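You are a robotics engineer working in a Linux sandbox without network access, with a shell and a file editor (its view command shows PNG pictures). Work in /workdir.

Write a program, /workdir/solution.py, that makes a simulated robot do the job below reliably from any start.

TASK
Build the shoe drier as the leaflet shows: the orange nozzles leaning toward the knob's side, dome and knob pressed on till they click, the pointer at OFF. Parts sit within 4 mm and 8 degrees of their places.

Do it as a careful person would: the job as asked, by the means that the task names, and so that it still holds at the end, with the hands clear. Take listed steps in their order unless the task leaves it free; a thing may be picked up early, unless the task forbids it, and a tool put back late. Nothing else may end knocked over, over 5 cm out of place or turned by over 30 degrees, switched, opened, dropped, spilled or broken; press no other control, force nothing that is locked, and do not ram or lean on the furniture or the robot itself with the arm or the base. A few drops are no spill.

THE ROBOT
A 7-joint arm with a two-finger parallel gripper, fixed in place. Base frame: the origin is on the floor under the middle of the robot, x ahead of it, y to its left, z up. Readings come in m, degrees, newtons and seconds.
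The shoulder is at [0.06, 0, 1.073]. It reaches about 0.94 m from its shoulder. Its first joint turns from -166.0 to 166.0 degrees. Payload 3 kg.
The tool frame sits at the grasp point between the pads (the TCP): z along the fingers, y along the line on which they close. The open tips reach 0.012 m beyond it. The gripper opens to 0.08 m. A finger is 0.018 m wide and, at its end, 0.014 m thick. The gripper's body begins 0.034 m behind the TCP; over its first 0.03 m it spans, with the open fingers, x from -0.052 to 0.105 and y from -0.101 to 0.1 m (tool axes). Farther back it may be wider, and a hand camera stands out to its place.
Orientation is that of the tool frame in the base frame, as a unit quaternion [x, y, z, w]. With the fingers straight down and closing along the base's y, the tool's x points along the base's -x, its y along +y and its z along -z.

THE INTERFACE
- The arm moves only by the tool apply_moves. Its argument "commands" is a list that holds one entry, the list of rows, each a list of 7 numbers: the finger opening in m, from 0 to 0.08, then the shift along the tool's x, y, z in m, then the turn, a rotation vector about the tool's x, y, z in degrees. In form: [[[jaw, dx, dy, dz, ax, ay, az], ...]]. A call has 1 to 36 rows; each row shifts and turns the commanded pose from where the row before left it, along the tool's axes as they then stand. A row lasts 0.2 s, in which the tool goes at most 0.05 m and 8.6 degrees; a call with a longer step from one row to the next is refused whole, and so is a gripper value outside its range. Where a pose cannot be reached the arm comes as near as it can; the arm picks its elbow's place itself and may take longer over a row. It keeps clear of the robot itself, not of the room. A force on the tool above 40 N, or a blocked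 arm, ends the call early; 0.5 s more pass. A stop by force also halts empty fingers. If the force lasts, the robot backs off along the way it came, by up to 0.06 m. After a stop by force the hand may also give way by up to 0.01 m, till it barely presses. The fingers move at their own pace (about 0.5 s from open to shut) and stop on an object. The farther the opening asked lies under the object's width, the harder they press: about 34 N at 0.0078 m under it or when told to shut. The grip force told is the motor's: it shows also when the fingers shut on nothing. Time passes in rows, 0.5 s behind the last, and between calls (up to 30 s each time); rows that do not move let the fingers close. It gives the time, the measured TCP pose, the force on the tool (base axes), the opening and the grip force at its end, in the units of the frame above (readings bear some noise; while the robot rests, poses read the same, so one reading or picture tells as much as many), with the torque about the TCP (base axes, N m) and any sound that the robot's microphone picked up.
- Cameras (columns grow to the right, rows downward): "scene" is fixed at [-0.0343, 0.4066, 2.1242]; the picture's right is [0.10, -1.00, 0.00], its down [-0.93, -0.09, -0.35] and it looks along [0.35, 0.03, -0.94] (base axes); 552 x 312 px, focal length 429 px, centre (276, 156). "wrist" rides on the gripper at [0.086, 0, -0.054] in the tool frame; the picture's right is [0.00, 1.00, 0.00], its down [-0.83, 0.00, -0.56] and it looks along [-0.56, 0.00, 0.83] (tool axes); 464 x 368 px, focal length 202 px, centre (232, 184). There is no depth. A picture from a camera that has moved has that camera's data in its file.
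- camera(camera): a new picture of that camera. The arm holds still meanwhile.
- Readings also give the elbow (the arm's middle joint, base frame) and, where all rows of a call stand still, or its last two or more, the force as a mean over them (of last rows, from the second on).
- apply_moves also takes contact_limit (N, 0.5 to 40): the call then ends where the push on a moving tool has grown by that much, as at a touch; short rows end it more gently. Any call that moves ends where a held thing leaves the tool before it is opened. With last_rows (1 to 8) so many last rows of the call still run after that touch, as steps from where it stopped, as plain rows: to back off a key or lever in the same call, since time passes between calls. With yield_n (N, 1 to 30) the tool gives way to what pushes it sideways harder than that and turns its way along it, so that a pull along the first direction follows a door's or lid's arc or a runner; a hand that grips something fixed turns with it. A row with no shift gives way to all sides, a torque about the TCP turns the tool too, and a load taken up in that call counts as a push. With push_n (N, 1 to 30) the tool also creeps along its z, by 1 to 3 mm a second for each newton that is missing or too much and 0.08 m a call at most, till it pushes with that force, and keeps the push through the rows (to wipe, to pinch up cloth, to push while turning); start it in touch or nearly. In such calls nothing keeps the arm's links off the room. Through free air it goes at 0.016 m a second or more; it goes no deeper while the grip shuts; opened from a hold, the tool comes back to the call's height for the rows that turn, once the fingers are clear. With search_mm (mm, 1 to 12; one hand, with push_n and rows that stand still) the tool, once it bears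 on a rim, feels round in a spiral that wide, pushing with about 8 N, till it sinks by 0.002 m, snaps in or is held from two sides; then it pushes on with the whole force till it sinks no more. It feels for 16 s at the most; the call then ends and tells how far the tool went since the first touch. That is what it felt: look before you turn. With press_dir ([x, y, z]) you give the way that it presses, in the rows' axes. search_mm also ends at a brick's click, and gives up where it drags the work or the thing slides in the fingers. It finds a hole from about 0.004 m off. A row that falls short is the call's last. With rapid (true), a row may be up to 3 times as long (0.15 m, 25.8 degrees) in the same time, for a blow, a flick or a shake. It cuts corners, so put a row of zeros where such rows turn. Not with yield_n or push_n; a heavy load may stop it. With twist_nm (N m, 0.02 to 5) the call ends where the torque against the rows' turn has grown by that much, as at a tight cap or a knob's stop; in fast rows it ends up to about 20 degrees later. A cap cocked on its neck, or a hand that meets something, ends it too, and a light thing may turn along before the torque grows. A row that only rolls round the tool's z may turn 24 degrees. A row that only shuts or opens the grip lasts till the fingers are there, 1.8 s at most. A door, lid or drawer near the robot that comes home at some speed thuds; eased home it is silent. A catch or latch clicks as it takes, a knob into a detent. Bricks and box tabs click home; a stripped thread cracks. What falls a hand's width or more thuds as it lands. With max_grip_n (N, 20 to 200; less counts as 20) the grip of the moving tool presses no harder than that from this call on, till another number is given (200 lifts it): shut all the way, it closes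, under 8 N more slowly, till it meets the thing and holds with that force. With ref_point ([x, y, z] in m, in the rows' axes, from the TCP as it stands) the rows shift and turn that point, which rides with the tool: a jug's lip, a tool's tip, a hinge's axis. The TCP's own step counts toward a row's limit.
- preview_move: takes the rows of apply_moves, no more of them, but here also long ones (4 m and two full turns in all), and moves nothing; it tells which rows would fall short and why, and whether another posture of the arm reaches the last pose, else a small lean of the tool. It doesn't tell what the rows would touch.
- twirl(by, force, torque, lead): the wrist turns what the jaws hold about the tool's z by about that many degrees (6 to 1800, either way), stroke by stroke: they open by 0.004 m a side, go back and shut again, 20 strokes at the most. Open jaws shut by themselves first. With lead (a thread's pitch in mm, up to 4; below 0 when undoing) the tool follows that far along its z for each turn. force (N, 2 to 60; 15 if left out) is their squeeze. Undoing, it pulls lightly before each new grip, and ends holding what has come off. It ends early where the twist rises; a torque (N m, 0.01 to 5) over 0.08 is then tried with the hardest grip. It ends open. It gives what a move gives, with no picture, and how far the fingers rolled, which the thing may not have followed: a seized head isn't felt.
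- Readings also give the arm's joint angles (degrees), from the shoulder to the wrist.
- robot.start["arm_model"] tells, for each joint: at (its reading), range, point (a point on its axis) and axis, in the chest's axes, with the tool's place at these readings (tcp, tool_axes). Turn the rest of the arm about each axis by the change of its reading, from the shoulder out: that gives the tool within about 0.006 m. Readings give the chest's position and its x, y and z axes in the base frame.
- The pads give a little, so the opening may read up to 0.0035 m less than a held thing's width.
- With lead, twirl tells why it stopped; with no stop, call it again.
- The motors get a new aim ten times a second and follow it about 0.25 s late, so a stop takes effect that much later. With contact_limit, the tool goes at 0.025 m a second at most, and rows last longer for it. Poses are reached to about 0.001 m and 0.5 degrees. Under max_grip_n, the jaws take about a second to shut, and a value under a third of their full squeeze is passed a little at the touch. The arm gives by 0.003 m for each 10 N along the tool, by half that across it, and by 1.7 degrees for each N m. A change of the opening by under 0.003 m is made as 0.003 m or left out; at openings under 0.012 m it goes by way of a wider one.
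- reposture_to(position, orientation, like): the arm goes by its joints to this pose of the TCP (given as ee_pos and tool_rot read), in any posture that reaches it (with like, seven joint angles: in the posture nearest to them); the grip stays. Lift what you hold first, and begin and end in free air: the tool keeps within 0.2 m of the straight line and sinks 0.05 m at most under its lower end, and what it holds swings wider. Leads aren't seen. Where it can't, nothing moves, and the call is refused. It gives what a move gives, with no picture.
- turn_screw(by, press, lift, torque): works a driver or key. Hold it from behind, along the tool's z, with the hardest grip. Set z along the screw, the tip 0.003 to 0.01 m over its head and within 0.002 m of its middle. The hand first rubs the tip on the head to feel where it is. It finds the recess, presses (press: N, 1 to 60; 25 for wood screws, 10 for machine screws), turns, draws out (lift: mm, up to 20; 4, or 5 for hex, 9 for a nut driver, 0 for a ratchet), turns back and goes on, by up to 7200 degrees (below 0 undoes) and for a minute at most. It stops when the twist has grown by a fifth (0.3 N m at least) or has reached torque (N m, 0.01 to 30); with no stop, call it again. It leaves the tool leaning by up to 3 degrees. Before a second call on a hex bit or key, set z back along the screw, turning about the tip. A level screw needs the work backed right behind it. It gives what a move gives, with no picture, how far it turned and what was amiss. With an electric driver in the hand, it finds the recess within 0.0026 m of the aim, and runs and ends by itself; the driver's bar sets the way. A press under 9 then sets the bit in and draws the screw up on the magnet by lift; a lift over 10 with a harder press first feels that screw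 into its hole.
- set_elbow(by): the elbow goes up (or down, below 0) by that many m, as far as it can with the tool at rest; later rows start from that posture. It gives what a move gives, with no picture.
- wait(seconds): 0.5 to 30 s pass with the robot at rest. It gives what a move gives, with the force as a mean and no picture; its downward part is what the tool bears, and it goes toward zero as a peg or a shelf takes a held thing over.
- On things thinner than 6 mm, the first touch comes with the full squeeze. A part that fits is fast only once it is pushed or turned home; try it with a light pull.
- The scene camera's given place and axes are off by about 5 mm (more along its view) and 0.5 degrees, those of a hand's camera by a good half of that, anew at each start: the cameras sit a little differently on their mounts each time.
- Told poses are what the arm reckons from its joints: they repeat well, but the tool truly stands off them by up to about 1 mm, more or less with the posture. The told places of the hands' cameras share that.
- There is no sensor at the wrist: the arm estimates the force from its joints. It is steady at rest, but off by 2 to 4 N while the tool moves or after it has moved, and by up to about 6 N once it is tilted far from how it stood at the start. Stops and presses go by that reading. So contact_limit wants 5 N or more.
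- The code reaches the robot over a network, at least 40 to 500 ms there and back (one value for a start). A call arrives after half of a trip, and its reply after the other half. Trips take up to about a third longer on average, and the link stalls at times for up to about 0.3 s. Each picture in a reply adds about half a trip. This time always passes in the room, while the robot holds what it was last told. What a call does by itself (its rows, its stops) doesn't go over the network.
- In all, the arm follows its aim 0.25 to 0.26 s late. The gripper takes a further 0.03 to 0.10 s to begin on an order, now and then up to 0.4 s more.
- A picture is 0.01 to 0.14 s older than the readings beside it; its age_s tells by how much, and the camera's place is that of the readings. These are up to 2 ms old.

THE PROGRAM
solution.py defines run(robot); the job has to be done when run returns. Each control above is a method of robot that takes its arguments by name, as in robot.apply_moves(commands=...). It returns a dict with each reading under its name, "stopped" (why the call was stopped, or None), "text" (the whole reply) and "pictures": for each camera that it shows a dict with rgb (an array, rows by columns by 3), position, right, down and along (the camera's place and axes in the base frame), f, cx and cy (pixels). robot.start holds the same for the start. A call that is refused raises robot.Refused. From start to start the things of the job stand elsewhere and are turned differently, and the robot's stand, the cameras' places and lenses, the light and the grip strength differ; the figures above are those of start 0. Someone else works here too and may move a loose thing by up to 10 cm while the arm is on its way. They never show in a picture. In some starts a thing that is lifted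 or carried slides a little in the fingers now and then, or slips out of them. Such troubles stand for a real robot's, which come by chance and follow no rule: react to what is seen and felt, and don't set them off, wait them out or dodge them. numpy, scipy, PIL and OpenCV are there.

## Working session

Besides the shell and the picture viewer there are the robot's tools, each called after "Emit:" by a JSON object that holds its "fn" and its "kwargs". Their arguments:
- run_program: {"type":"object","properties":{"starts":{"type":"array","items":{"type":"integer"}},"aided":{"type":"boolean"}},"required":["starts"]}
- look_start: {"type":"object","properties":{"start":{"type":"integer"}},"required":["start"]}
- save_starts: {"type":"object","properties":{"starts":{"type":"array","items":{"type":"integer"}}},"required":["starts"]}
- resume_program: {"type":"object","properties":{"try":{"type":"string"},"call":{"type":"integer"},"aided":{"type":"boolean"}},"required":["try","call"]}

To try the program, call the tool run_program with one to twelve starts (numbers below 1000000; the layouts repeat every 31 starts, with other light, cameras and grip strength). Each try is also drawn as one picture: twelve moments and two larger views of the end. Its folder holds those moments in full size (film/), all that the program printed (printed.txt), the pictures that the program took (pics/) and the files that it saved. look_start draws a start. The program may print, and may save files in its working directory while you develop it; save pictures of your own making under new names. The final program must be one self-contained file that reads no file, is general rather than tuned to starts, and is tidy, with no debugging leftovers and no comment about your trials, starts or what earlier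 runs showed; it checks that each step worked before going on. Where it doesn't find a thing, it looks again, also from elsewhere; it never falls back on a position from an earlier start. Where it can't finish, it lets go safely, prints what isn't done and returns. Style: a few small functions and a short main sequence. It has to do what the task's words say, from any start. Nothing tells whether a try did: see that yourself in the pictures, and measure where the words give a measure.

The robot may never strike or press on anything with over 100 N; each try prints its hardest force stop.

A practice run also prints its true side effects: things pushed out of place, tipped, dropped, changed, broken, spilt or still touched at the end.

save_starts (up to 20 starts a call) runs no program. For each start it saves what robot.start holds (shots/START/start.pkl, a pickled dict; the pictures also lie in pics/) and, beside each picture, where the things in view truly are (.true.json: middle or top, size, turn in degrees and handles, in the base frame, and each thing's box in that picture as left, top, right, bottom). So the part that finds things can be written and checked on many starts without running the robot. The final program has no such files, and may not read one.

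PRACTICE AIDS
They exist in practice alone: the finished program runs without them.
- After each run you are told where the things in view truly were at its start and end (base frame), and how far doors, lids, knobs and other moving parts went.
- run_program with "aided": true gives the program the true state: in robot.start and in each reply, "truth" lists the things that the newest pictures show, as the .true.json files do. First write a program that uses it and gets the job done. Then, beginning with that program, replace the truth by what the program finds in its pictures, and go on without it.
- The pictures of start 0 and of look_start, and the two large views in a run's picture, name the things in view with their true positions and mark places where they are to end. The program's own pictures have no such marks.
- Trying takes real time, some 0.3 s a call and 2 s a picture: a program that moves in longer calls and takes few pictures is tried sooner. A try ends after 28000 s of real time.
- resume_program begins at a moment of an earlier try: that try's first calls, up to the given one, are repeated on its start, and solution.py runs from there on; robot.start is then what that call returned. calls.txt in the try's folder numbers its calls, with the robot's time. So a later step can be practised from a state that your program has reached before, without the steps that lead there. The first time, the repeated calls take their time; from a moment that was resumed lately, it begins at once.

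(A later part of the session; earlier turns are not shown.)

```bash
cd /workdir && cat mk.py && wc -l src/*.py && cat src/a_shapes.py src/b_vision.py
```

```text
import glob,sys
src=''.join(open(f).read() for f in sorted(glob.glob('/workdir/src/[a-z]_*.py')))
if 'final' not in sys.argv: src+=open('/workdir/src/dev_suffix.py').read()
for a in sys.argv[1:]:
    if a.endswith('.py'): src+=open(a).read()
compile(src,'s','exec'); open('/workdir/solution.py','w').write(src); print(len(src.splitlines()),'lines')
  261 src/a_shapes.py
  241 src/b_vision.py
  272 src/c_find.py
  376 src/d_plan.py
   92 src/dev_suffix.py
  118 src/e_hand.py
  286 src/f_task.py
 1646 total
"""Builds the shoe drier.

The wrist camera surveys the table, and models of the parts are fitted to the edges in its
pictures. Each part is then gripped, measured in the hand, set on its seat and checked.
Lengths are in metres and angles in degrees, unless a name or a comment says otherwise.
"""
import functools
import itertools
from dataclasses import dataclass, replace

import cv2
import numpy as np
from scipy import ndimage
from scipy.spatial import Delaunay, cKDTree
from scipy.spatial.transform import Rotation

TABLE = 0.74
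SHOULDER = np.array([0.06, 0.0, 1.073])
UP = np.array([0.0, 0.0, 1.0])


class Trouble(Exception):
    """A step did not go as planned."""


# ---------------------------------------------------------------- poses

def unit(v):
    return v / (np.linalg.norm(v, axis=-1, keepdims=True) + 1e-30)


def dot(a, b):
    return np.sum(a * b, axis=-1)


def cross2(a, b):
    return a[..., 0] * b[..., 1] - a[..., 1] * b[..., 0]


def frame(position=(0, 0, 0), turn=(0, 0, 0)):
    """A 4 x 4 pose from a position and a rotation vector."""
    pose = np.eye(4)
    pose[:3, :3] = Rotation.from_rotvec(np.radians(turn)).as_matrix()
    pose[:3, 3] = position
    return pose


def upright(x, y, z, yaw=0.0):
    return frame((x, y, z), (0, 0, yaw))


def inverse(pose):
    return np.linalg.inv(pose)


def carry(pose, points):
    return points @ pose[:3, :3].T + pose[:3, 3]


def raised(pose, height):
    return frame(height * UP) @ pose


def turn_of(pose):
    return np.degrees(Rotation.from_matrix(pose[:3, :3]).as_rotvec())


def yaw_of(pose):
    return np.degrees(np.arctan2(pose[1, 0], pose[0, 0]))


def close(pose, other, distance, angle):
    step = inverse(pose) @ other
    return np.linalg.norm(step[:3, 3]) < distance and np.linalg.norm(turn_of(step)) < angle


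def bearing_of(point):
    return np.degrees(np.arctan2(point[..., 1] - SHOULDER[1], point[..., 0] - SHOULDER[0]))


def reach_of(point):
    return np.linalg.norm((point - SHOULDER)[..., :2], axis=-1)


def around_robot(bearing, reach, height):
    return carry(upright(*SHOULDER[:2], height, bearing), np.array([reach, 0, 0]))


def tool_pose(position, heading, lean=0.0):
    """The tool with its camera facing the heading and its fingers leaning that way."""
    return upright(*position, heading) @ frame(turn=(0, 180 - lean, 0))


# ---------------------------------------------------------------- shapes
# A shape is a set of lofts through rounded rectangles, in millimetres:
# (height, half length, half width, corner radius, centre x, centre y).

def rings(section, profile, at=(0, 0)):
    """The section, grown by each (height, offset) of the profile."""
    return [(z, *np.add(section, grow), *at) for z, grow in profile]


def solid(loft):
    def cap(ring):
        return (ring[0], *np.multiply(ring[1:4], 0.01), *ring[4:])
    return [cap(loft[0]), *loft, cap(loft[-1])]


def hollow(loft):
    return [*loft, loft[0]]


def puck(radius, height, foot, top, at=(0, 0), z=0):
    profile = [(z, -foot), (z + foot, 0), (z + height - top, 0), (z + height, -top)]
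    return solid(rings([radius] * 3, profile, at))


def tube(section, height, wall, bevel, at=(0, 0), z=0):
    profile = [(z, -bevel), (z + bevel, 0), (z + height - bevel, 0), (z + height, -bevel),
               (z + height, -wall), (z, -wall)]
    return hollow(rings(section, profile, at))


def socket(section, height, at):
    return solid(rings(section, [(55, 0), (54.5 + height, 0), (55 + height, -0.5)], at))


def nozzle(*sections):
    return solid([(z, a, b, r, 0, y) for z, a, b, r, y in sections])


class Shape:
    """A triangle mesh with its edges, and points spread over its surface."""

    def __init__(self, *lofts, facets=5):
        around = 4 * facets + 4
        angle = np.concatenate([np.linspace(k, k + 1, facets + 1) for k in range(4)]) * np.pi / 2
        corner = np.repeat([(1, 1), (-1, 1), (-1, -1), (1, -1)], facets + 1, axis=0)
        vertices, faces = [], []
        for loft in lofts:
            first, bands = around * len(vertices), len(loft) - 1
            closed = loft[0] == loft[-1]
            for z, a, b, r, x, y in loft[:bands + (not closed)]:
                r = min(r, 0.999 * a, 0.999 * b)
                xy = corner * (a - r, b - r) + r * np.c_[np.cos(angle), np.sin(angle)] + (x, y)
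                vertices.append(np.c_[xy, np.full(around, z)] / 1000)
            band, i = np.divmod(np.arange(bands * around), around)
            low, high, j = band * around, (band + 1) % (bands + (not closed)) * around, (i + 1) % around
            faces += [first + np.c_[low + i, low + j, high + j], first + np.c_[low + i, high + j, high + i]]
        self.vertices, self.faces = np.vstack(vertices), np.vstack(faces)
        owner = {(f[k - 1], f[k]): n for n, f in enumerate(self.faces.tolist()) for k in range(3)}
        self.edges = np.array([(a, b, n, owner[b, a]) for (a, b), n in owner.items() if (b, a) in owner])
        p, q, r = self.vertices[self.faces.T]
        self.normals = unit(np.cross(q - p, r - p))
        a, b, left, right = self.edges.T
        self.creases = (dot(self.normals[left], self.normals[right]) < 0.64) & (a < b)
        self.skin, self.middle = self.spread(0.005), (self.vertices.min(axis=0) + self.vertices.max(axis=0)) / 2

    def spread(self, spacing):
        points = []
        for p, q, r in self.vertices[self.faces]:
            s, t = np.meshgrid(*(np.linspace(0, 1, 2 + int(np.linalg.norm(e) / spacing)) for e in (q - p, r - q)))
            points.append(p + s.reshape(-1, 1) * (q - p + t.reshape(-1, 1) * (r - q)))
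        points = np.vstack(points)
        return points[np.unique(np.round(points / spacing), axis=0, return_index=True)[1]]


BIG_SOCKETS = [(-60, 34), (60, 34)]
GLOVE_SOCKETS = [(-120, -55), (120, -55)]
RING, SHAFT = (-45, -52), (45, -52)

SHAPES = {
    "base": Shape(solid(rings((149.5, 89.5, 5), [(8, 0), (51.2, 0), (55, -3.8)])),
                  *(socket((16.4, 20.4, 12.3), 23.5, at) for at in BIG_SOCKETS),
                  *(socket((15.4, 12.4, 10.4), 23, at) for at in GLOVE_SOCKETS),
                  tube([22.4] * 3, 12, 3.9, 0.5, RING, 55),
                  puck(6.9, 1.5, 0.1, 0.1, SHAFT, 55), puck(2.7, 11.4, 0.1, 0.1, SHAFT, 55)),
    "plug": Shape(puck(17.95, 31.1, 1.5, 1.6), facets=8),
    "dome": Shape(puck(26.05, 37.3, 0.3, 3.3), facets=8),
    "knob": Shape(puck(15, 20, 0.2, 1.7), solid(rings((1.35, 6.3, 0.1), [(20, 0), (20.1, 0)], (0, 7.1))), facets=8),
    "collar": Shape(hollow(rings((16.9, 20.9, 12.6), [(0, 0), (0, 25.1), (8.4, 28), (8.4, 24.9), (2.6, 21.9),
                                                      (2.6, 3.2), (22, 3.2), (22, 0)]))),
    "long duct": Shape(tube((13, 17, 8.4), 159.6, 2.7, 1.3)),
    "short duct": Shape(tube((12.1, 9, 7), 99.6, 2.7, 1.3)),
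    "shoe nozzle": Shape(nozzle((0, 16.4, 20.6, 12.8, 0), (21.3, 16.4, 20.6, 12.8, 0), (32.2, 17.1, 21.2, 13.1, -2.4),
                                (45.4, 17.4, 21.4, 14.9, -10.4), (55.8, 15.1, 19.2, 10.9, -21),
                                (61.5, 9.4, 12.5, 6, -31.3))),
    "glove nozzle": Shape(nozzle((0, 15.6, 12.5, 10.6, 0), (18.1, 15.6, 12.5, 10.6, 0), (29.1, 21.7, 10.8, 8.8, 0),
                                 (35.4, 25, 10, 7.6, 0), (55.7, 25, 10, 8.2, 0), (65.3, 20, 7.9, 6.6, 0),
                                 (69.3, 10.2, 4.6, 2.6, 0))),
    "leaflet": Shape(solid([(0, 210, 96.5, 1, 0, 0), (265, 210, 2, 1, 0, 52)]), facets=1),
}


@dataclass(eq=False)
class Thing:
    kind: str
    pose: np.ndarray
    seat: object = None

    @property
    def shape(self):
        return SHAPES[self.kind]

    @property
    def corners(self):
        return carry(self.pose, self.shape.vertices)

    @property
    def middle(self):
        return carry(self.pose, self.shape.middle)

    @property
    def bottom(self):
        return self.corners[:, 2].min()

    @property
    def tilt(self):
        return np.degrees(np.arccos(np.clip(self.pose[2, 2], -1, 1)))

    @property
    def fallen(self):
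        return self.tilt > 45

    def flipped(self):
        """Its pose with its ends exchanged."""
        return self.pose @ frame(self.shape.vertices[:, 2].max() * UP, (180, 0, 0))

    def straightened(self):
        """Its pose when stood exactly upright."""
        return upright(*self.middle[:2], self.bottom, yaw_of(self.pose)) @ frame(-self.shape.middle * (1, 1, 0))

    def spun(self, yaw):
        """Its pose after a turn about the vertical through its middle."""
        return upright(*self.middle, yaw) @ frame(-self.middle) @ self.pose

    def resting(self, place):
        """Its pose after a shift that brings its middle over the place, and its lowest point down to it."""
        return frame(place - np.r_[self.middle[:2], self.bottom]) @ self.pose


def without(things, thing):
    return [other for other in things if other is not thing]


@dataclass(eq=False)
class Seat:
    kind: str
    place: np.ndarray  # in the base's frame


LEAFLET_STEPS = [("plug", [RING], 55), ("dome", [RING], 55), ("knob", [SHAFT], 57), ("collar", BIG_SOCKETS, 55),
                 ("long duct", BIG_SOCKETS, 55), ("shoe nozzle", BIG_SOCKETS, 193.4),
                 ("short duct", GLOVE_SOCKETS, 55), ("glove nozzle", GLOVE_SOCKETS, 137)]
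SEATS = [Seat(kind, frame(np.r_[at, height] / 1000)) for kind, places, height in LEAFLET_STEPS for at in places]


def assembly(pose, seats):
    """The base at this pose, followed by the parts on these seats."""
    return [Thing("base", pose)] + [Thing(seat.kind, pose @ seat.place, seat) for seat in seats]


# ---------------------------------------------------------------- pictures
# A colour is told by its log brightness, redness and blueness against the table's:
# their means, their spreads, and how redness follows brightness and blueness both.

COLOURS = {
    "wood": ((0.1, 0.0, 0.0), (0.45, 0.028, 0.035), (-0.04, 0.03, -0.6)),
    "green": ((0.4, -0.32, 0.1), (0.3, 0.022, 0.022), (0.0, 0.06, 0.2)),
    "white": ((0.5, -0.16, 0.14), (0.35, 0.025, 0.025), (-0.05, 0.09, -0.7)),
    "grey": ((-0.3, -0.22, 0.2), (0.45, 0.028, 0.028), (0.0, 0.02, -0.2)),
    "cedar": ((0.05, 0.22, -0.11), (0.35, 0.047, 0.036), (-0.11, 0.16, -0.85)),
    "orange": ((0.0, 0.42, -0.49), (0.35, 0.05, 0.08), (-0.16, 0.28, -2.0)),
    "yellow": ((0.3, 0.0, -0.85), (0.35, 0.035, 0.16), (-0.14, 0.34, -2.2)),
}
WOOD, GREEN, WHITE, GREY, CEDAR, ORANGE, YELLOW = np.eye(len(COLOURS), dtype=np.float32)
COLOUR_OF = {"base": GREEN, "plug": CEDAR, "dome": WHITE + GREY, "knob": GREY, "collar": GREY,
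             "long duct": WHITE + GREY, "short duct": WHITE + GREY, "shoe nozzle": ORANGE + 0.3 * CEDAR,
             "glove nozzle": YELLOW, "leaflet": 1 - WOOD}
FINGER = [(0.009, -0.001, 0.014, 0.010), (0.009, -0.001, 0.016, -0.009), (0.011, 0.009, 0.027, -0.022),
          (0.011, 0.008, 0.027, -0.045)]


def log_colour(rgb):
    log = np.log(rgb + 8.0)
    return np.stack([log[..., 1], log[..., 0] - log[..., 1], log[..., 2] - log[..., 1]], axis=-1)


def sample(image, pixels):
    """The image between its pixels; zero outside it."""
    flat = np.float32(pixels).reshape(-1, 2)
    grid = np.resize(flat, (len(flat) // 1024 + 1, 1024, 2))
    values = cv2.remap(image, grid, None, cv2.INTER_LINEAR).reshape(-1, *image.shape[2:])
    return values[:len(flat)].reshape(*np.shape(pixels)[:-1], *image.shape[2:])


class Camera:
    """What is learnt about a camera: how it truly sits on its mount, and the table's colour in it."""

    def __init__(self):
        self.offset = np.eye(4)
        self.table_colour = None


class View:
    """A picture with its camera's pose and, for the wrist camera, the tool's pose and opening."""

    def __init__(self, picture, camera, tool=None, opening=None):
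        self.rgb, self.camera, self.tool, self.opening = np.float32(picture["rgb"]), camera, tool, opening
        self.mount = frame(picture["position"])
        self.mount[:3, :3] = np.transpose([picture["right"], picture["down"], picture["along"]])
        self.focal, self.centre = picture["f"], np.array([picture["cx"], picture["cy"]]) - 0.5

    @property
    def pose(self):
        return self.mount @ self.camera.offset

    def project(self, points):
        local = carry(inverse(self.pose), points)
        depth = local[..., 2]
        return self.focal * local[..., :2] / np.maximum(depth, 1e-3)[..., None] + self.centre, depth

    def refresh(self):
        """Forgets what was worked out with an earlier offset of the camera."""
        for name in ("usable", "shares"):
            vars(self).pop(name, None)

    def usable(self):
        """The pixels that the hand does not cover."""
        mask = np.pad(np.ones(np.subtract(self.rgb.shape[:2], 6), np.float32), 3)
        if self.tool is not None:
            for side, stretch in itertools.product((-1, 1), zip(FINGER, FINGER[1:])):
                corners = [(sign * x, side * (self.opening / 2 + y), z)
                           for x, *ys, z in stretch for y in ys for sign in (-1, 1)]
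                pixels = np.int32(np.round(self.project(carry(self.tool, np.array(corners)))[0]))
                cv2.fillConvexPoly(mask, cv2.convexHull(pixels), 0)
            mask[int(self.project(carry(self.tool, np.array([0.021, 0, -0.034])))[0][1]) - 6:] = 0
        return cv2.erode(mask, np.ones((5, 5)))

    def shares(self):
        """For each pixel, the chance of each of the colours."""
        seen = log_colour(cv2.GaussianBlur(self.rgb, (0, 0), 0.6)) - self.camera.table_colour
        odds = []
        for mean, spread, slope in COLOURS.values():
            light, red, blue = np.moveaxis(seen - mean, -1, 0)
            red = red - slope[0] * light
            blue = blue - slope[1] * light - slope[2] * red
            distance = (light / spread[0]) ** 2 + (red / spread[1]) ** 2 + (blue / spread[2]) ** 2
            odds.append((1 + distance / 6) ** -4.5 / np.prod(spread))
        return np.float32(np.stack(odds, axis=-1) * (self.usable / (sum(odds) + 1))[..., None])


def table_colour(views, points):
    """The commonest of the redder colours at these points of the table."""
    seen = []
    for view in views:
        pixels = view.project(points)[0]
        seen.append(log_colour(sample(view.rgb, pixels)[sample(view.usable, pixels) > 0.9]))
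    seen = np.vstack(seen)
    colour = np.median(seen[seen[:, 1] >= np.percentile(seen[:, 1], 65)], axis=0)
    for _ in range(5):
        colour = np.median(seen[np.linalg.norm((seen - colour) * (0.2, 1, 1), axis=1) < 0.1], axis=0)
    return colour


# ---------------------------------------------------------------- fitting shapes to edges
# A slack tells how far a thing may be from its expected pose: three shifts and three turns.

ON_TABLE = (0.02, 0.02, 0.0003, 0.05, 0.05, 30)
LYING = (0.02, 0.02, 0.0003, 1.5, 1.5, 30)
IN_HAND = (0.0015, 0.0015, 0.0007, 1.5, 1.5, 3)
UNDER_HAND = (0.003, 0.003, 0.0007, 0.2, 0.2, 1)
IN_SOCKET = (0.0003, 0.0003, 0.0005, 1, 1, 2)
ON_SEAT = (0.0007, 0.0007, 0.003, 1, 1, 5)
ON_MOUNT = (0.004, 0.004, 0.004, 0.8, 0.8, 0.8)
ANYHOW = (0.02, 0.02, 0.02, 30, 30, 30)
FIXED = (1e-9,) * 6
NEAREST = 0.02  # what lies nearer to the camera is not seen
CLOSE_UP = (4, 3, 2, 1.5, 1, 0.7)  # how many pixels away edges are sought, round by round


def hidden(view, pixels, depth, things):
    """Which of these projected points lie behind one of the things."""
    behind = np.zeros(len(pixels), bool)
    for thing in things:
        corners, depths = view.project(thing.corners)
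        near = np.flatnonzero(((pixels >= corners.min(axis=0)) & (pixels <= corners.max(axis=0))).all(axis=1))
        if len(near):
            a, b, c = corners[thing.shape.faces.T]
            area = cross2(c - a, b - a) * (depths[thing.shape.faces].min(axis=1) > NEAREST)
            faces, area = thing.shape.faces[area > 1e-3], area[area > 1e-3]
            triangles = corners[faces]
            low, high = triangles.min(axis=1), triangles.max(axis=1)
            u, v = pixels[near].T[..., None]
            point, face = np.nonzero((u >= low[:, 0]) & (u <= high[:, 0]) & (v >= low[:, 1]) & (v <= high[:, 1]))
            arms = triangles[face] - pixels[near[point], None]
            weights = cross2(np.roll(arms, 1, axis=1), np.roll(arms, -1, axis=1)) / area[face, None]
            nearer = dot(weights, 1 / depths[faces[face]]) * (depth[near[point]] - 0.0015) > 1
            behind[near[point[nearer & (weights >= 0).all(axis=1)]]] = True
    return behind


def contours(thing, view):
    """The starts and the ends of the thing's contours and creases, as far as they lie before the camera."""
    shape, vertices = thing.shape, thing.corners
    depth = view.project(vertices)[1]
    front = dot(shape.normals, carry(inverse(thing.pose), view.pose[:3, 3]) - shape.vertices[shape.faces[:, 0]]) > 0
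    a, b, left, right = shape.edges.T
    ends = shape.edges[front[left] & (~front[right] | shape.creases) & (np.maximum(depth[a], depth[b]) > NEAREST), :2].T
    cut = np.maximum(NEAREST - depth[ends], 0) / (np.ptp(depth[ends], axis=0) + 1e-9)
    return vertices[ends] + cut[..., None] * (vertices[ends[::-1]] - vertices[ends])


def outline(thing, view, others):
    """Points on the thing's visible contours and creases, with their outward normals in the picture."""
    ends = contours(thing, view)
    pixels, depth = view.project(ends)
    lengths = np.linalg.norm(pixels[1] - pixels[0], axis=1)
    along = np.arange(1, lengths.sum(), 2.0)
    edge = np.searchsorted(np.cumsum(lengths), along)
    part = 1 - (np.cumsum(lengths)[edge] - along) / lengths[edge]
    weights = np.array([1 - part, part]) / depth[:, edge]
    points = np.sum(ends[:, edge] * (weights / weights.sum(axis=0))[..., None], axis=0)
    normals = unit(pixels[1] - pixels[0])[edge, ::-1] * (-1, 1)
    pixels, depth = view.project(points)
    keep = np.flatnonzero(sample(view.usable, pixels) > 0.9)
    keep = keep[~hidden(view, pixels[keep] + 0.4 * normals[keep], depth[keep], {thing, *others})]
    return points[keep], normals[keep]


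def nearest_edges(view, pixels, normals, width):
    """How far along each normal the picture has an edge, and how clear that edge is (0 to 1)."""
    steps = np.arange(-3 * width - 1.5, 3 * width + 1.6, 0.25)
    line = pixels[:, None] + steps[:, None] * normals[:, None]
    sideways = normals[:, None, ::-1] * (1, -1)
    profile = np.mean([sample(view.rgb, line + k * sideways) for k in (-1, 0, 1)], axis=0)
    profile = ndimage.gaussian_filter1d(profile ** 1.5 / (3 * profile.mean(axis=1, keepdims=True) + 12), 1.5, axis=1)
    slope, steps = np.linalg.norm(profile[:, 4:] - profile[:, :-4], axis=-1), steps[3:-3]
    before, here, after = slope[:, :-2], slope[:, 1:-1], slope[:, 2:]
    merit = ((here >= after) & (here > before)) * np.sqrt(here) * np.exp(-0.5 * (steps / width) ** 2)
    best = np.arange(len(pixels)), merit.argmax(axis=1)
    bend = np.minimum(before[best] - 2 * here[best] + after[best], -1e-6)
    offsets = steps[best[1]] + np.clip(0.125 * (before[best] - after[best]) / bend, -0.2, 0.2)
    return offsets, here[best] ** 2 / (here[best] ** 2 + 0.5) * (merit[best] > 0)


def motion_rows(points, pulls, axes):
    """How far each point goes along its pull for a small shift and turn in these axes."""
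    return np.c_[pulls @ axes[:3, :3], np.radians(np.cross(points - axes[:3, 3], pulls) @ axes[:3, :3])]


def fit(thing, views, others, slack, widths=CLOSE_UP, axes=None, camera_slack=FIXED):
    """Moves the thing (in these axes) and the camera on its mount until the edges in the views are met."""
    camera = views[0].camera
    axes = frame(thing.pose[:3, 3]) if axes is None else axes
    stiffness = np.diag(np.r_[slack, camera_slack] ** -2.0)
    moved = np.zeros(12)
    for width in widths:
        matrix, pull = stiffness.copy(), -stiffness @ moved
        for view in views:
            points, normals = outline(thing, view, others)
            pixels, depth = view.project(points)
            offsets, weights = nearest_edges(view, pixels, normals, width)
            weights = weights / (1 + (offsets / (0.7 * width)) ** 2) ** 2
            pulls = np.c_[normals * view.focal, -dot(normals, pixels - view.centre)] / depth[:, None]
            pulls = pulls @ view.pose[:3, :3].T
            rows = np.c_[motion_rows(points, pulls, axes), -motion_rows(points, pulls, view.pose)]
            matrix += rows.T @ (rows * weights[:, None])
            pull += rows.T @ (weights * offsets)
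        step = np.linalg.solve(matrix, pull)
        moved += step
        thing.pose = axes @ frame(step[:3], step[3:6]) @ inverse(axes) @ thing.pose
        camera.offset = camera.offset @ frame(step[6:9], step[9:])


def agreement(thing, views, others):
    """How well the views show the thing's edges and colour at its pose (0 to 1)."""
    edges, colours = [], []
    for view in views:
        points, normals = outline(thing, view, others)
        pixels = view.project(points)[0]
        offsets, weights = nearest_edges(view, pixels, normals, 1)
        edges.append(np.sqrt(weights) * np.exp(-0.5 * (offsets / 0.7) ** 2))
        colours.append(sample(view.shares, pixels - 2.5 * normals) @ COLOUR_OF[thing.kind])
    edges, colours = np.concatenate(edges), np.concatenate(colours)
    return edges.sum() / (len(edges) + 15) * min(1.0, 0.1 + 3 * colours.sum() / (len(edges) + 1))


def best_fit(kind, poses, views, others, slack, widths=CLOSE_UP, axes=None):
    """The agreement and the pose of the best of the fits that start from these poses."""
    trials = [Thing(kind, pose) for pose in poses]
    for thing in trials:
        fit(thing, views, others, slack, widths, axes)
    return max(((agreement(thing, views, others), thing.pose) for thing in trials), key=lambda trial: trial[0])


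def refuted(thing, views, others):
    """Whether the views ought to show the thing at its pose, but do not."""
    shown = sum(len(outline(thing, view, others)[0]) for view in views)
    return shown > 60 and best_fit(thing.kind, [thing.pose], views, others, ON_SEAT, (2, 1))[0] < 0.38
```

```bash
cd /workdir && cat src/c_find.py
```

```text
# ---------------------------------------------------------------- finding things

CELL = 0.004
LEVELS = np.array([0.005, 0.015, 0.025, 0.038, 0.052, 0.068, 0.09, 0.115, 0.14, 0.158, 0.19])
YAWS = {"plug": [0], "dome": [0], "knob": [0], "shoe nozzle": range(0, 360, 30)}
ALIKE_AT_BOTH_ENDS = ["plug", "dome", "knob", "long duct", "short duct"]
FALLS = {  # the turns that bring a part into the poses in which it may lie
    "plug": [(0, 90, 0)], "dome": [(0, 90, 0)], "knob": [(0, 90, 0)], "collar": [],
    "long duct": [(0, 90, 0), (90, 0, 0)], "short duct": [(90, 0, 0), (0, 90, 0)], "glove nozzle": [(93.7, 0, 0)],
    "shoe nozzle": [(0, 89, 0), (0, -89, 0), (68, 0, 0), (-143, 0, 0)]}


def table_grid(centre, half, cell=CELL):
    steps = np.arange(-half, half, cell)
    x, y = np.meshgrid(centre[0] + steps, centre[1] + steps, indexing="ij")
    return np.stack([x, y, np.full_like(x, TABLE)], axis=-1)


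def footprint(points, grow=0.0):
    """The points' outline from above, grown, as a mask of cells around the origin."""
    half = int((abs(points[:, :2]).max() + max(grow, 0)) / CELL) + 2
    mask = np.ones((8 * half + 4, 8 * half + 4), np.uint8)
    cv2.fillConvexPoly(mask, cv2.convexHull(np.int32(points[:, 1::-1] / CELL * 4 + 4 * half + 2)), 0)
    distance = cv2.distanceTransform(mask, cv2.DIST_L2, 3) * CELL / 4
    return cv2.resize(np.float32(distance <= grow), None, fx=0.25, fy=0.25, interpolation=cv2.INTER_AREA)


def means(image, points):
    """For each cell, the image's mean under the points and in a band around them."""
    inner, outer = footprint(points, 0.002), footprint(points, 0.02)
    under, both = cv2.filter2D(image, -1, inner), cv2.filter2D(image, -1, outer)
    return under / inner.sum(), (both - under) / (outer.sum() - inner.sum())


def patches(thing):
    """Points of the thing's convex pieces, each with the colours that it may show."""
    skin = thing.shape.skin
    if thing.kind != "base":
        return [(skin, np.maximum(COLOUR_OF[thing.kind], WHITE + GREY))]
    top = skin[skin[:, 2] > 0.054]
    return [(skin, GREEN)] + [(top[np.linalg.norm(top[:, :2] * 1000 - at, axis=1) < radius], WHITE + GREY)
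                              for places, radius in ((BIG_SOCKETS + [RING], 24), (GLOVE_SOCKETS, 18), ([SHAFT], 8))
                              for at in places]


def unexplained(view, known):
    """The view's colours without those that the known things account for."""
    shares = view.shares.copy()
    for thing in known:
        for points, colours in patches(thing):
            pixels, depth = view.project(carry(thing.pose, points))
            if np.any(depth > 0.03):
                mask = np.zeros(shares.shape[:2], np.uint8)
                cv2.fillConvexPoly(mask, cv2.convexHull(np.int32(np.round(pixels[depth > 0.03]))), 1)
                shares[cv2.dilate(mask, np.ones((5, 5))) > 0] *= 1 - colours
    return shares


class Votes:
    """The colours that the views agree on above a part of the table, the known things left out."""

    def __init__(self, views, centre, half, known=()):
        self.views, self.grid = views, table_grid(centre, half)
        pictures, self.levels = [unexplained(view, known) for view in views], []
        for height in LEVELS:
            total = sum(sample(picture, view.project(self.grid + height * UP)[0])
                        for view, picture in zip(views, pictures))
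            self.levels.append(total / np.maximum(total.sum(axis=-1, keepdims=True), min(len(views), 2.5)))

    def likeness(self, kind, rest):
        """For each cell, how much the space above it looks like this kind of thing resting so."""
        skin = carry(rest, SHAPES[kind].skin)
        if kind == "leaflet":
            under, around = means(self.levels[0] @ WOOD, skin)
            return around - 4 * under
        top, body, around, above = skin[:, 2].max(), [], [], []
        for height, level in zip(LEVELS, self.levels):
            own = level @ COLOUR_OF[kind]
            section = footprint(skin[abs(skin[:, 2] - min(height, top)) < 0.005])
            if height < top:
                body.append(cv2.filter2D(own - 0.3 * (level @ WOOD), -1, section / section.sum()))
                around.append(own)
            elif top + 0.015 < height < top + 0.06:
                above.append(cv2.filter2D(own, -1, section / section.sum()))
        beyond = means(np.mean(around, axis=0), skin)[1] + 0.3 * sum(above) / max(len(above), 1)
        return np.mean(body, axis=0) - beyond

    def bare_places(self, things):
        """Places of the table amid the things that show nothing but wood, at a handy reach."""
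        wood = ndimage.uniform_filter(self.levels[0] @ WOOD, 15)[::4, ::4]
        grid = self.grid[::4, ::4]
        among = Delaunay(np.vstack([thing.corners[:, :2] for thing in things]))
        return grid[(wood > 0.6) & (among.find_simplex(grid[..., :2]) >= 0) & (abs(reach_of(grid) - 0.57) < 0.16)]

    def guesses(self, kind, rests, known):
        """The likely places of such a thing, best first, each with its likeness and its best poses."""
        scores = np.array([self.likeness(kind, rest) for rest in rests])
        best = scores.max(axis=0)
        cells = np.argwhere((best == ndimage.maximum_filter(best, 7)) & (best > 0.05))
        for i, j in cells[np.argsort(-best[tuple(cells.T)])]:
            if not any(covers(thing, self.grid[i, j], 0.008) for thing in known):
                yield best[i, j], [frame(self.grid[i, j]) @ rests[n] for n in np.argsort(-scores[:, i, j])[:6]]


def covers(thing, place, margin):
    """Whether the thing stands over this place of the table."""
    hull = cv2.convexHull(np.float32(thing.corners[:, :2]))
    return cv2.pointPolygonTest(hull, (float(place[0]), float(place[1])), True) > -margin


def apart(parts, known):
    """The parts that stand neither in a known thing nor in one that comes before them."""
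    kept = []
    for part in parts:
        if not any(covers(other, part.middle, 0.004) for other in known + kept):
            kept.append(part)
    return kept


def standing(yaws):
    return [upright(0, 0, 0, yaw) for yaw in yaws]


def lying(kind, fall):
    pose = Thing(kind, frame(turn=fall)).resting(np.zeros(3))
    return [turned @ pose for turned in standing(range(0, 360, 10))]


def best_views(views, point, count):
    """The nearest views that show this point."""
    def remoteness(view):
        pixel, depth = view.project(point)
        return depth + 10 * (sample(view.usable, pixel[None])[0] < 0.9)
    return sorted(views, key=remoteness)[:count]


def find_pointer(pose, views, others):
    """How clearly the views show the white pointer on a knob's top (below zero: a plain face), and the pose
    that is turned to it."""
    angles = np.radians(np.arange(0, 360, 5))
    spokes = np.linspace(0.005, 0.011, 7)[:, None, None] * np.c_[-np.sin(angles), np.cos(angles), 0 * angles]
    spokes, light, sight = carry(pose, spokes + 0.02 * UP), np.zeros(len(angles)), 0
    for view in views:
        pixels, depth = view.project(spokes)
        weight = max(0, unit(view.pose[:3, 3] - spokes[0, 0]) @ pose[:3, 2] - 0.3) * (0.3 / depth.mean()) ** 2
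        rim = pixels[-1, ::6]
        if sample(view.usable, rim).min() > 0.9 and not hidden(view, rim, depth[-1, ::6], others).any():
            light, sight = light + weight * np.log(sample(view.rgb, pixels).mean(axis=(0, 2)) + 8), sight + weight
    light = ndimage.gaussian_filter1d(light - np.median(light), 2, mode="wrap")
    return light.max() - 0.25 * sight, pose @ upright(0, 0, 0, np.degrees(angles[light.argmax()]) * bool(sight))


def settle(kind, poses, views, others):
    """The part on the table that fits the views best, starting from these poses, after its agreement with them."""
    trials = [Thing(kind, pose) for pose in poses]
    views = best_views(views, trials[0].middle, 5)
    near = views[0].project(trials[0].middle)[1] < 0.22
    for part in trials:
        fit(part, views, others, ON_TABLE, (6, 4) * int(near) + (3, 2, 1.5))
        if kind == "knob":
            ends = [find_pointer(pose, views, others) for pose in (part.pose, part.flipped())]
            part.pose = max(ends, key=lambda end: end[0])[1]
        fit(part, views, others, LYING if part.tilt > 5 else ON_TABLE, (1, 1), frame(part.middle))
    return max(((agreement(part, views, others), part) for part in trials), key=lambda trial: trial[0])


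def nudged(poses, shift, turn, random):
    """The poses, each shifted and turned at random by about so much."""
    steps = np.tile(np.eye(4), (len(poses), 1, 1))
    steps[:, :3, :3] = Rotation.from_rotvec(random.normal(0, turn, (len(poses), 3)), degrees=True).as_matrix()
    steps[:, :3, 3] = random.normal(0, shift, (len(poses), 3))
    return poses @ steps


def fit_freely(kind, poses, views, others, random):
    """The agreement and the part that fits best, starting from these poses and then from turns of the best."""
    trial = functools.partial(best_fit, kind, views=views, others=others, slack=ANYHOW, widths=(4, 3, 2, 1.5, 1))
    pose, middle = trial(poses)[1], frame(SHAPES[kind].middle)
    quarter_turns = np.array([frame(turn=turn) for turn in Rotation.create_group("O").as_rotvec(degrees=True)])
    for turn in (0, 25, 10):
        turns = nudged([frame()] * 14, 0.001, turn, random) if turn else quarter_turns
        pose = trial([pose, *pose @ middle @ turns @ inverse(middle)])[1]
    part = Thing(kind, pose)
    if kind in ALIKE_AT_BOTH_ENDS and part.tilt > 90:
        part.pose = part.flipped()
    return settle(kind, [part.straightened() if part.tilt < 7 else part.pose], views, others)


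def find_tumbled(views, kind, known):
    """Such parts in any pose, as on the base or leaning on something, each after its likeness and agreement.
    Random poses are nudged until the part covers its colour in all the views, and are then fitted."""
    random, shape = np.random.default_rng(0), SHAPES[kind]
    probes, size = random.choice(shape.skin, 60) - shape.middle, np.ptp(shape.skin, axis=0).max()
    signs = [cv2.GaussianBlur(unexplained(view, known) @ COLOUR_OF[kind] - 0.5 * view.shares @ (WOOD + GREEN),
                              (0, 0), 1) for view in views]

    def support(points):
        return np.mean([sample(sign, view.project(points)[0]) for view, sign in zip(views, signs)], axis=0)

    space = np.array([table_grid(SHOULDER, 0.85, 0.01) + z * UP for z in np.arange(0.01, 0.13, 0.01)])
    amount = ndimage.gaussian_filter(np.maximum(support(space), 0) ** 2 * (reach_of(space) < 0.85), 0.8)
    peaks = amount == ndimage.maximum_filter(amount, 7)
    for peak in space[peaks][np.argsort(-amount[peaks])[:5]]:
        poses, merits = nudged([frame(peak)] * 80, 0, 180, random), np.full(80, -np.inf)
        for step in np.geomspace(0.3, 0.03, 40):
            rivals = nudged(poses, step * size / 3, step * 40, random)
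            theirs = support(rivals[:, None, :3, 3] + probes @ rivals[:, :3, :3].transpose(0, 2, 1)).mean(axis=1)
            poses[theirs > merits], merits = rivals[theirs > merits], np.maximum(theirs, merits)
        if merits.max() > 0.15:
            starts = poses[np.argsort(-merits)[:40:2]] @ frame(-shape.middle)
            yield merits.max(), *fit_freely(kind, starts, best_views(views, peak, 5), known, random)


def find_parts(votes, kind, count, known):
    """Up to so many parts of this kind, besides the known things. Where too few stand on the table,
    they are sought lying on it, and then in any pose."""
    trials, sure = [], []
    for rests in [standing(YAWS.get(kind, range(0, 180, 30)))] + [lying(kind, fall) for fall in FALLS[kind]]:
        if len(sure) < count:
            for likeness, poses in itertools.islice(votes.guesses(kind, rests, known + sure), count - len(sure) + 2):
                score, part = settle(kind, poses, votes.views, known + sure)
                if score + likeness / 2 > 0.4 and (score > 0.42 or not part.fallen):
                    trials.append((likeness, score, part))
            sure = apart([part for _, score, part in trials if score > 0.6 and not part.fallen], known)
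    trials = [trial for trial in trials if apart([trial[2]], known) and reach_of(trial[2].middle) < 0.9]
    sure = apart([part for _, score, part in trials if score > 0.6], [])
    if len(sure) < count:
        trials += [(likeness, score - 0.06, part)
                   for likeness, score, part in find_tumbled(votes.views, kind, known + sure) if score > 0.5]
    return apart([part for _, _, part in sorted(trials, key=lambda trial: -trial[0] - 4 * trial[1])], [])[:count]


def find_base(views, place, seats):
    """The pose of the base near this place, with parts on these seats. Fitting the bare base also tells
    how the camera sits on its mount."""
    camera, offset, trials = views[0].camera, views[0].camera.offset, []
    guesses = Votes(views, place, 0.35).guesses("base", standing(range(0, 180, 4)), [])
    for (_, poses), turn in itertools.product(itertools.islice(guesses, 1), (0, 180)):
        (base, *parts), camera.offset = assembly(poses[0] @ upright(0, 0, 0, turn), seats), offset
        fit(base, views, parts, ON_TABLE, (8, 6, 5) + CLOSE_UP, camera_slack=FIXED if seats else ON_MOUNT)
        things = assembly(base.pose, seats)
        scores = [agreement(thing, views, things) for thing in things]
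        if scores[0] > 0.35:
            trials.append((sum(scores), base.pose, camera.offset))
    _, pose, camera.offset = max(trials, key=lambda trial: trial[0], default=(0, None, offset))
    if pose is None:
        raise Trouble("the drier's base was not found")
    return upright(*pose[:2, 3], TABLE, yaw_of(pose))


def find_leaflet(views, drier):
    """The leaflet's board, which faces the robot from behind the drier; a list of one or none."""
    rests = standing(bearing_of(drier[0].middle) - 90 + np.arange(-36, 37, 3))
    for _, poses in Votes(views, drier[0].middle, 0.6, drier).guesses("leaflet", rests, drier):
        leaflet = Thing("leaflet", poses[0])
        fit(leaflet, views, drier, ON_TABLE, (6, 4, 3, 2, 1))
        return [leaflet]
    return []


def rough_base_place(view):
    """Where a view from high above shows the most green within the arm's reach."""
    grid = table_grid(SHOULDER, 0.9, 0.01)
    pixels = view.project(grid + 0.055 * UP)[0]
    colour = log_colour(sample(view.rgb, pixels))
    seen = (sample(view.usable, pixels) > 0.9) & (abs(reach_of(grid) - 0.65) < 0.25)
    colour -= np.median(colour[seen], axis=0)
    green = seen & (colour[..., 1] < -0.15) & (abs(colour[..., 1] + colour[..., 2] + 0.27) < 0.14)
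    amount = ndimage.uniform_filter(np.float32(green), 17)
    return grid[np.unravel_index(amount.argmax(), amount.shape)]
```

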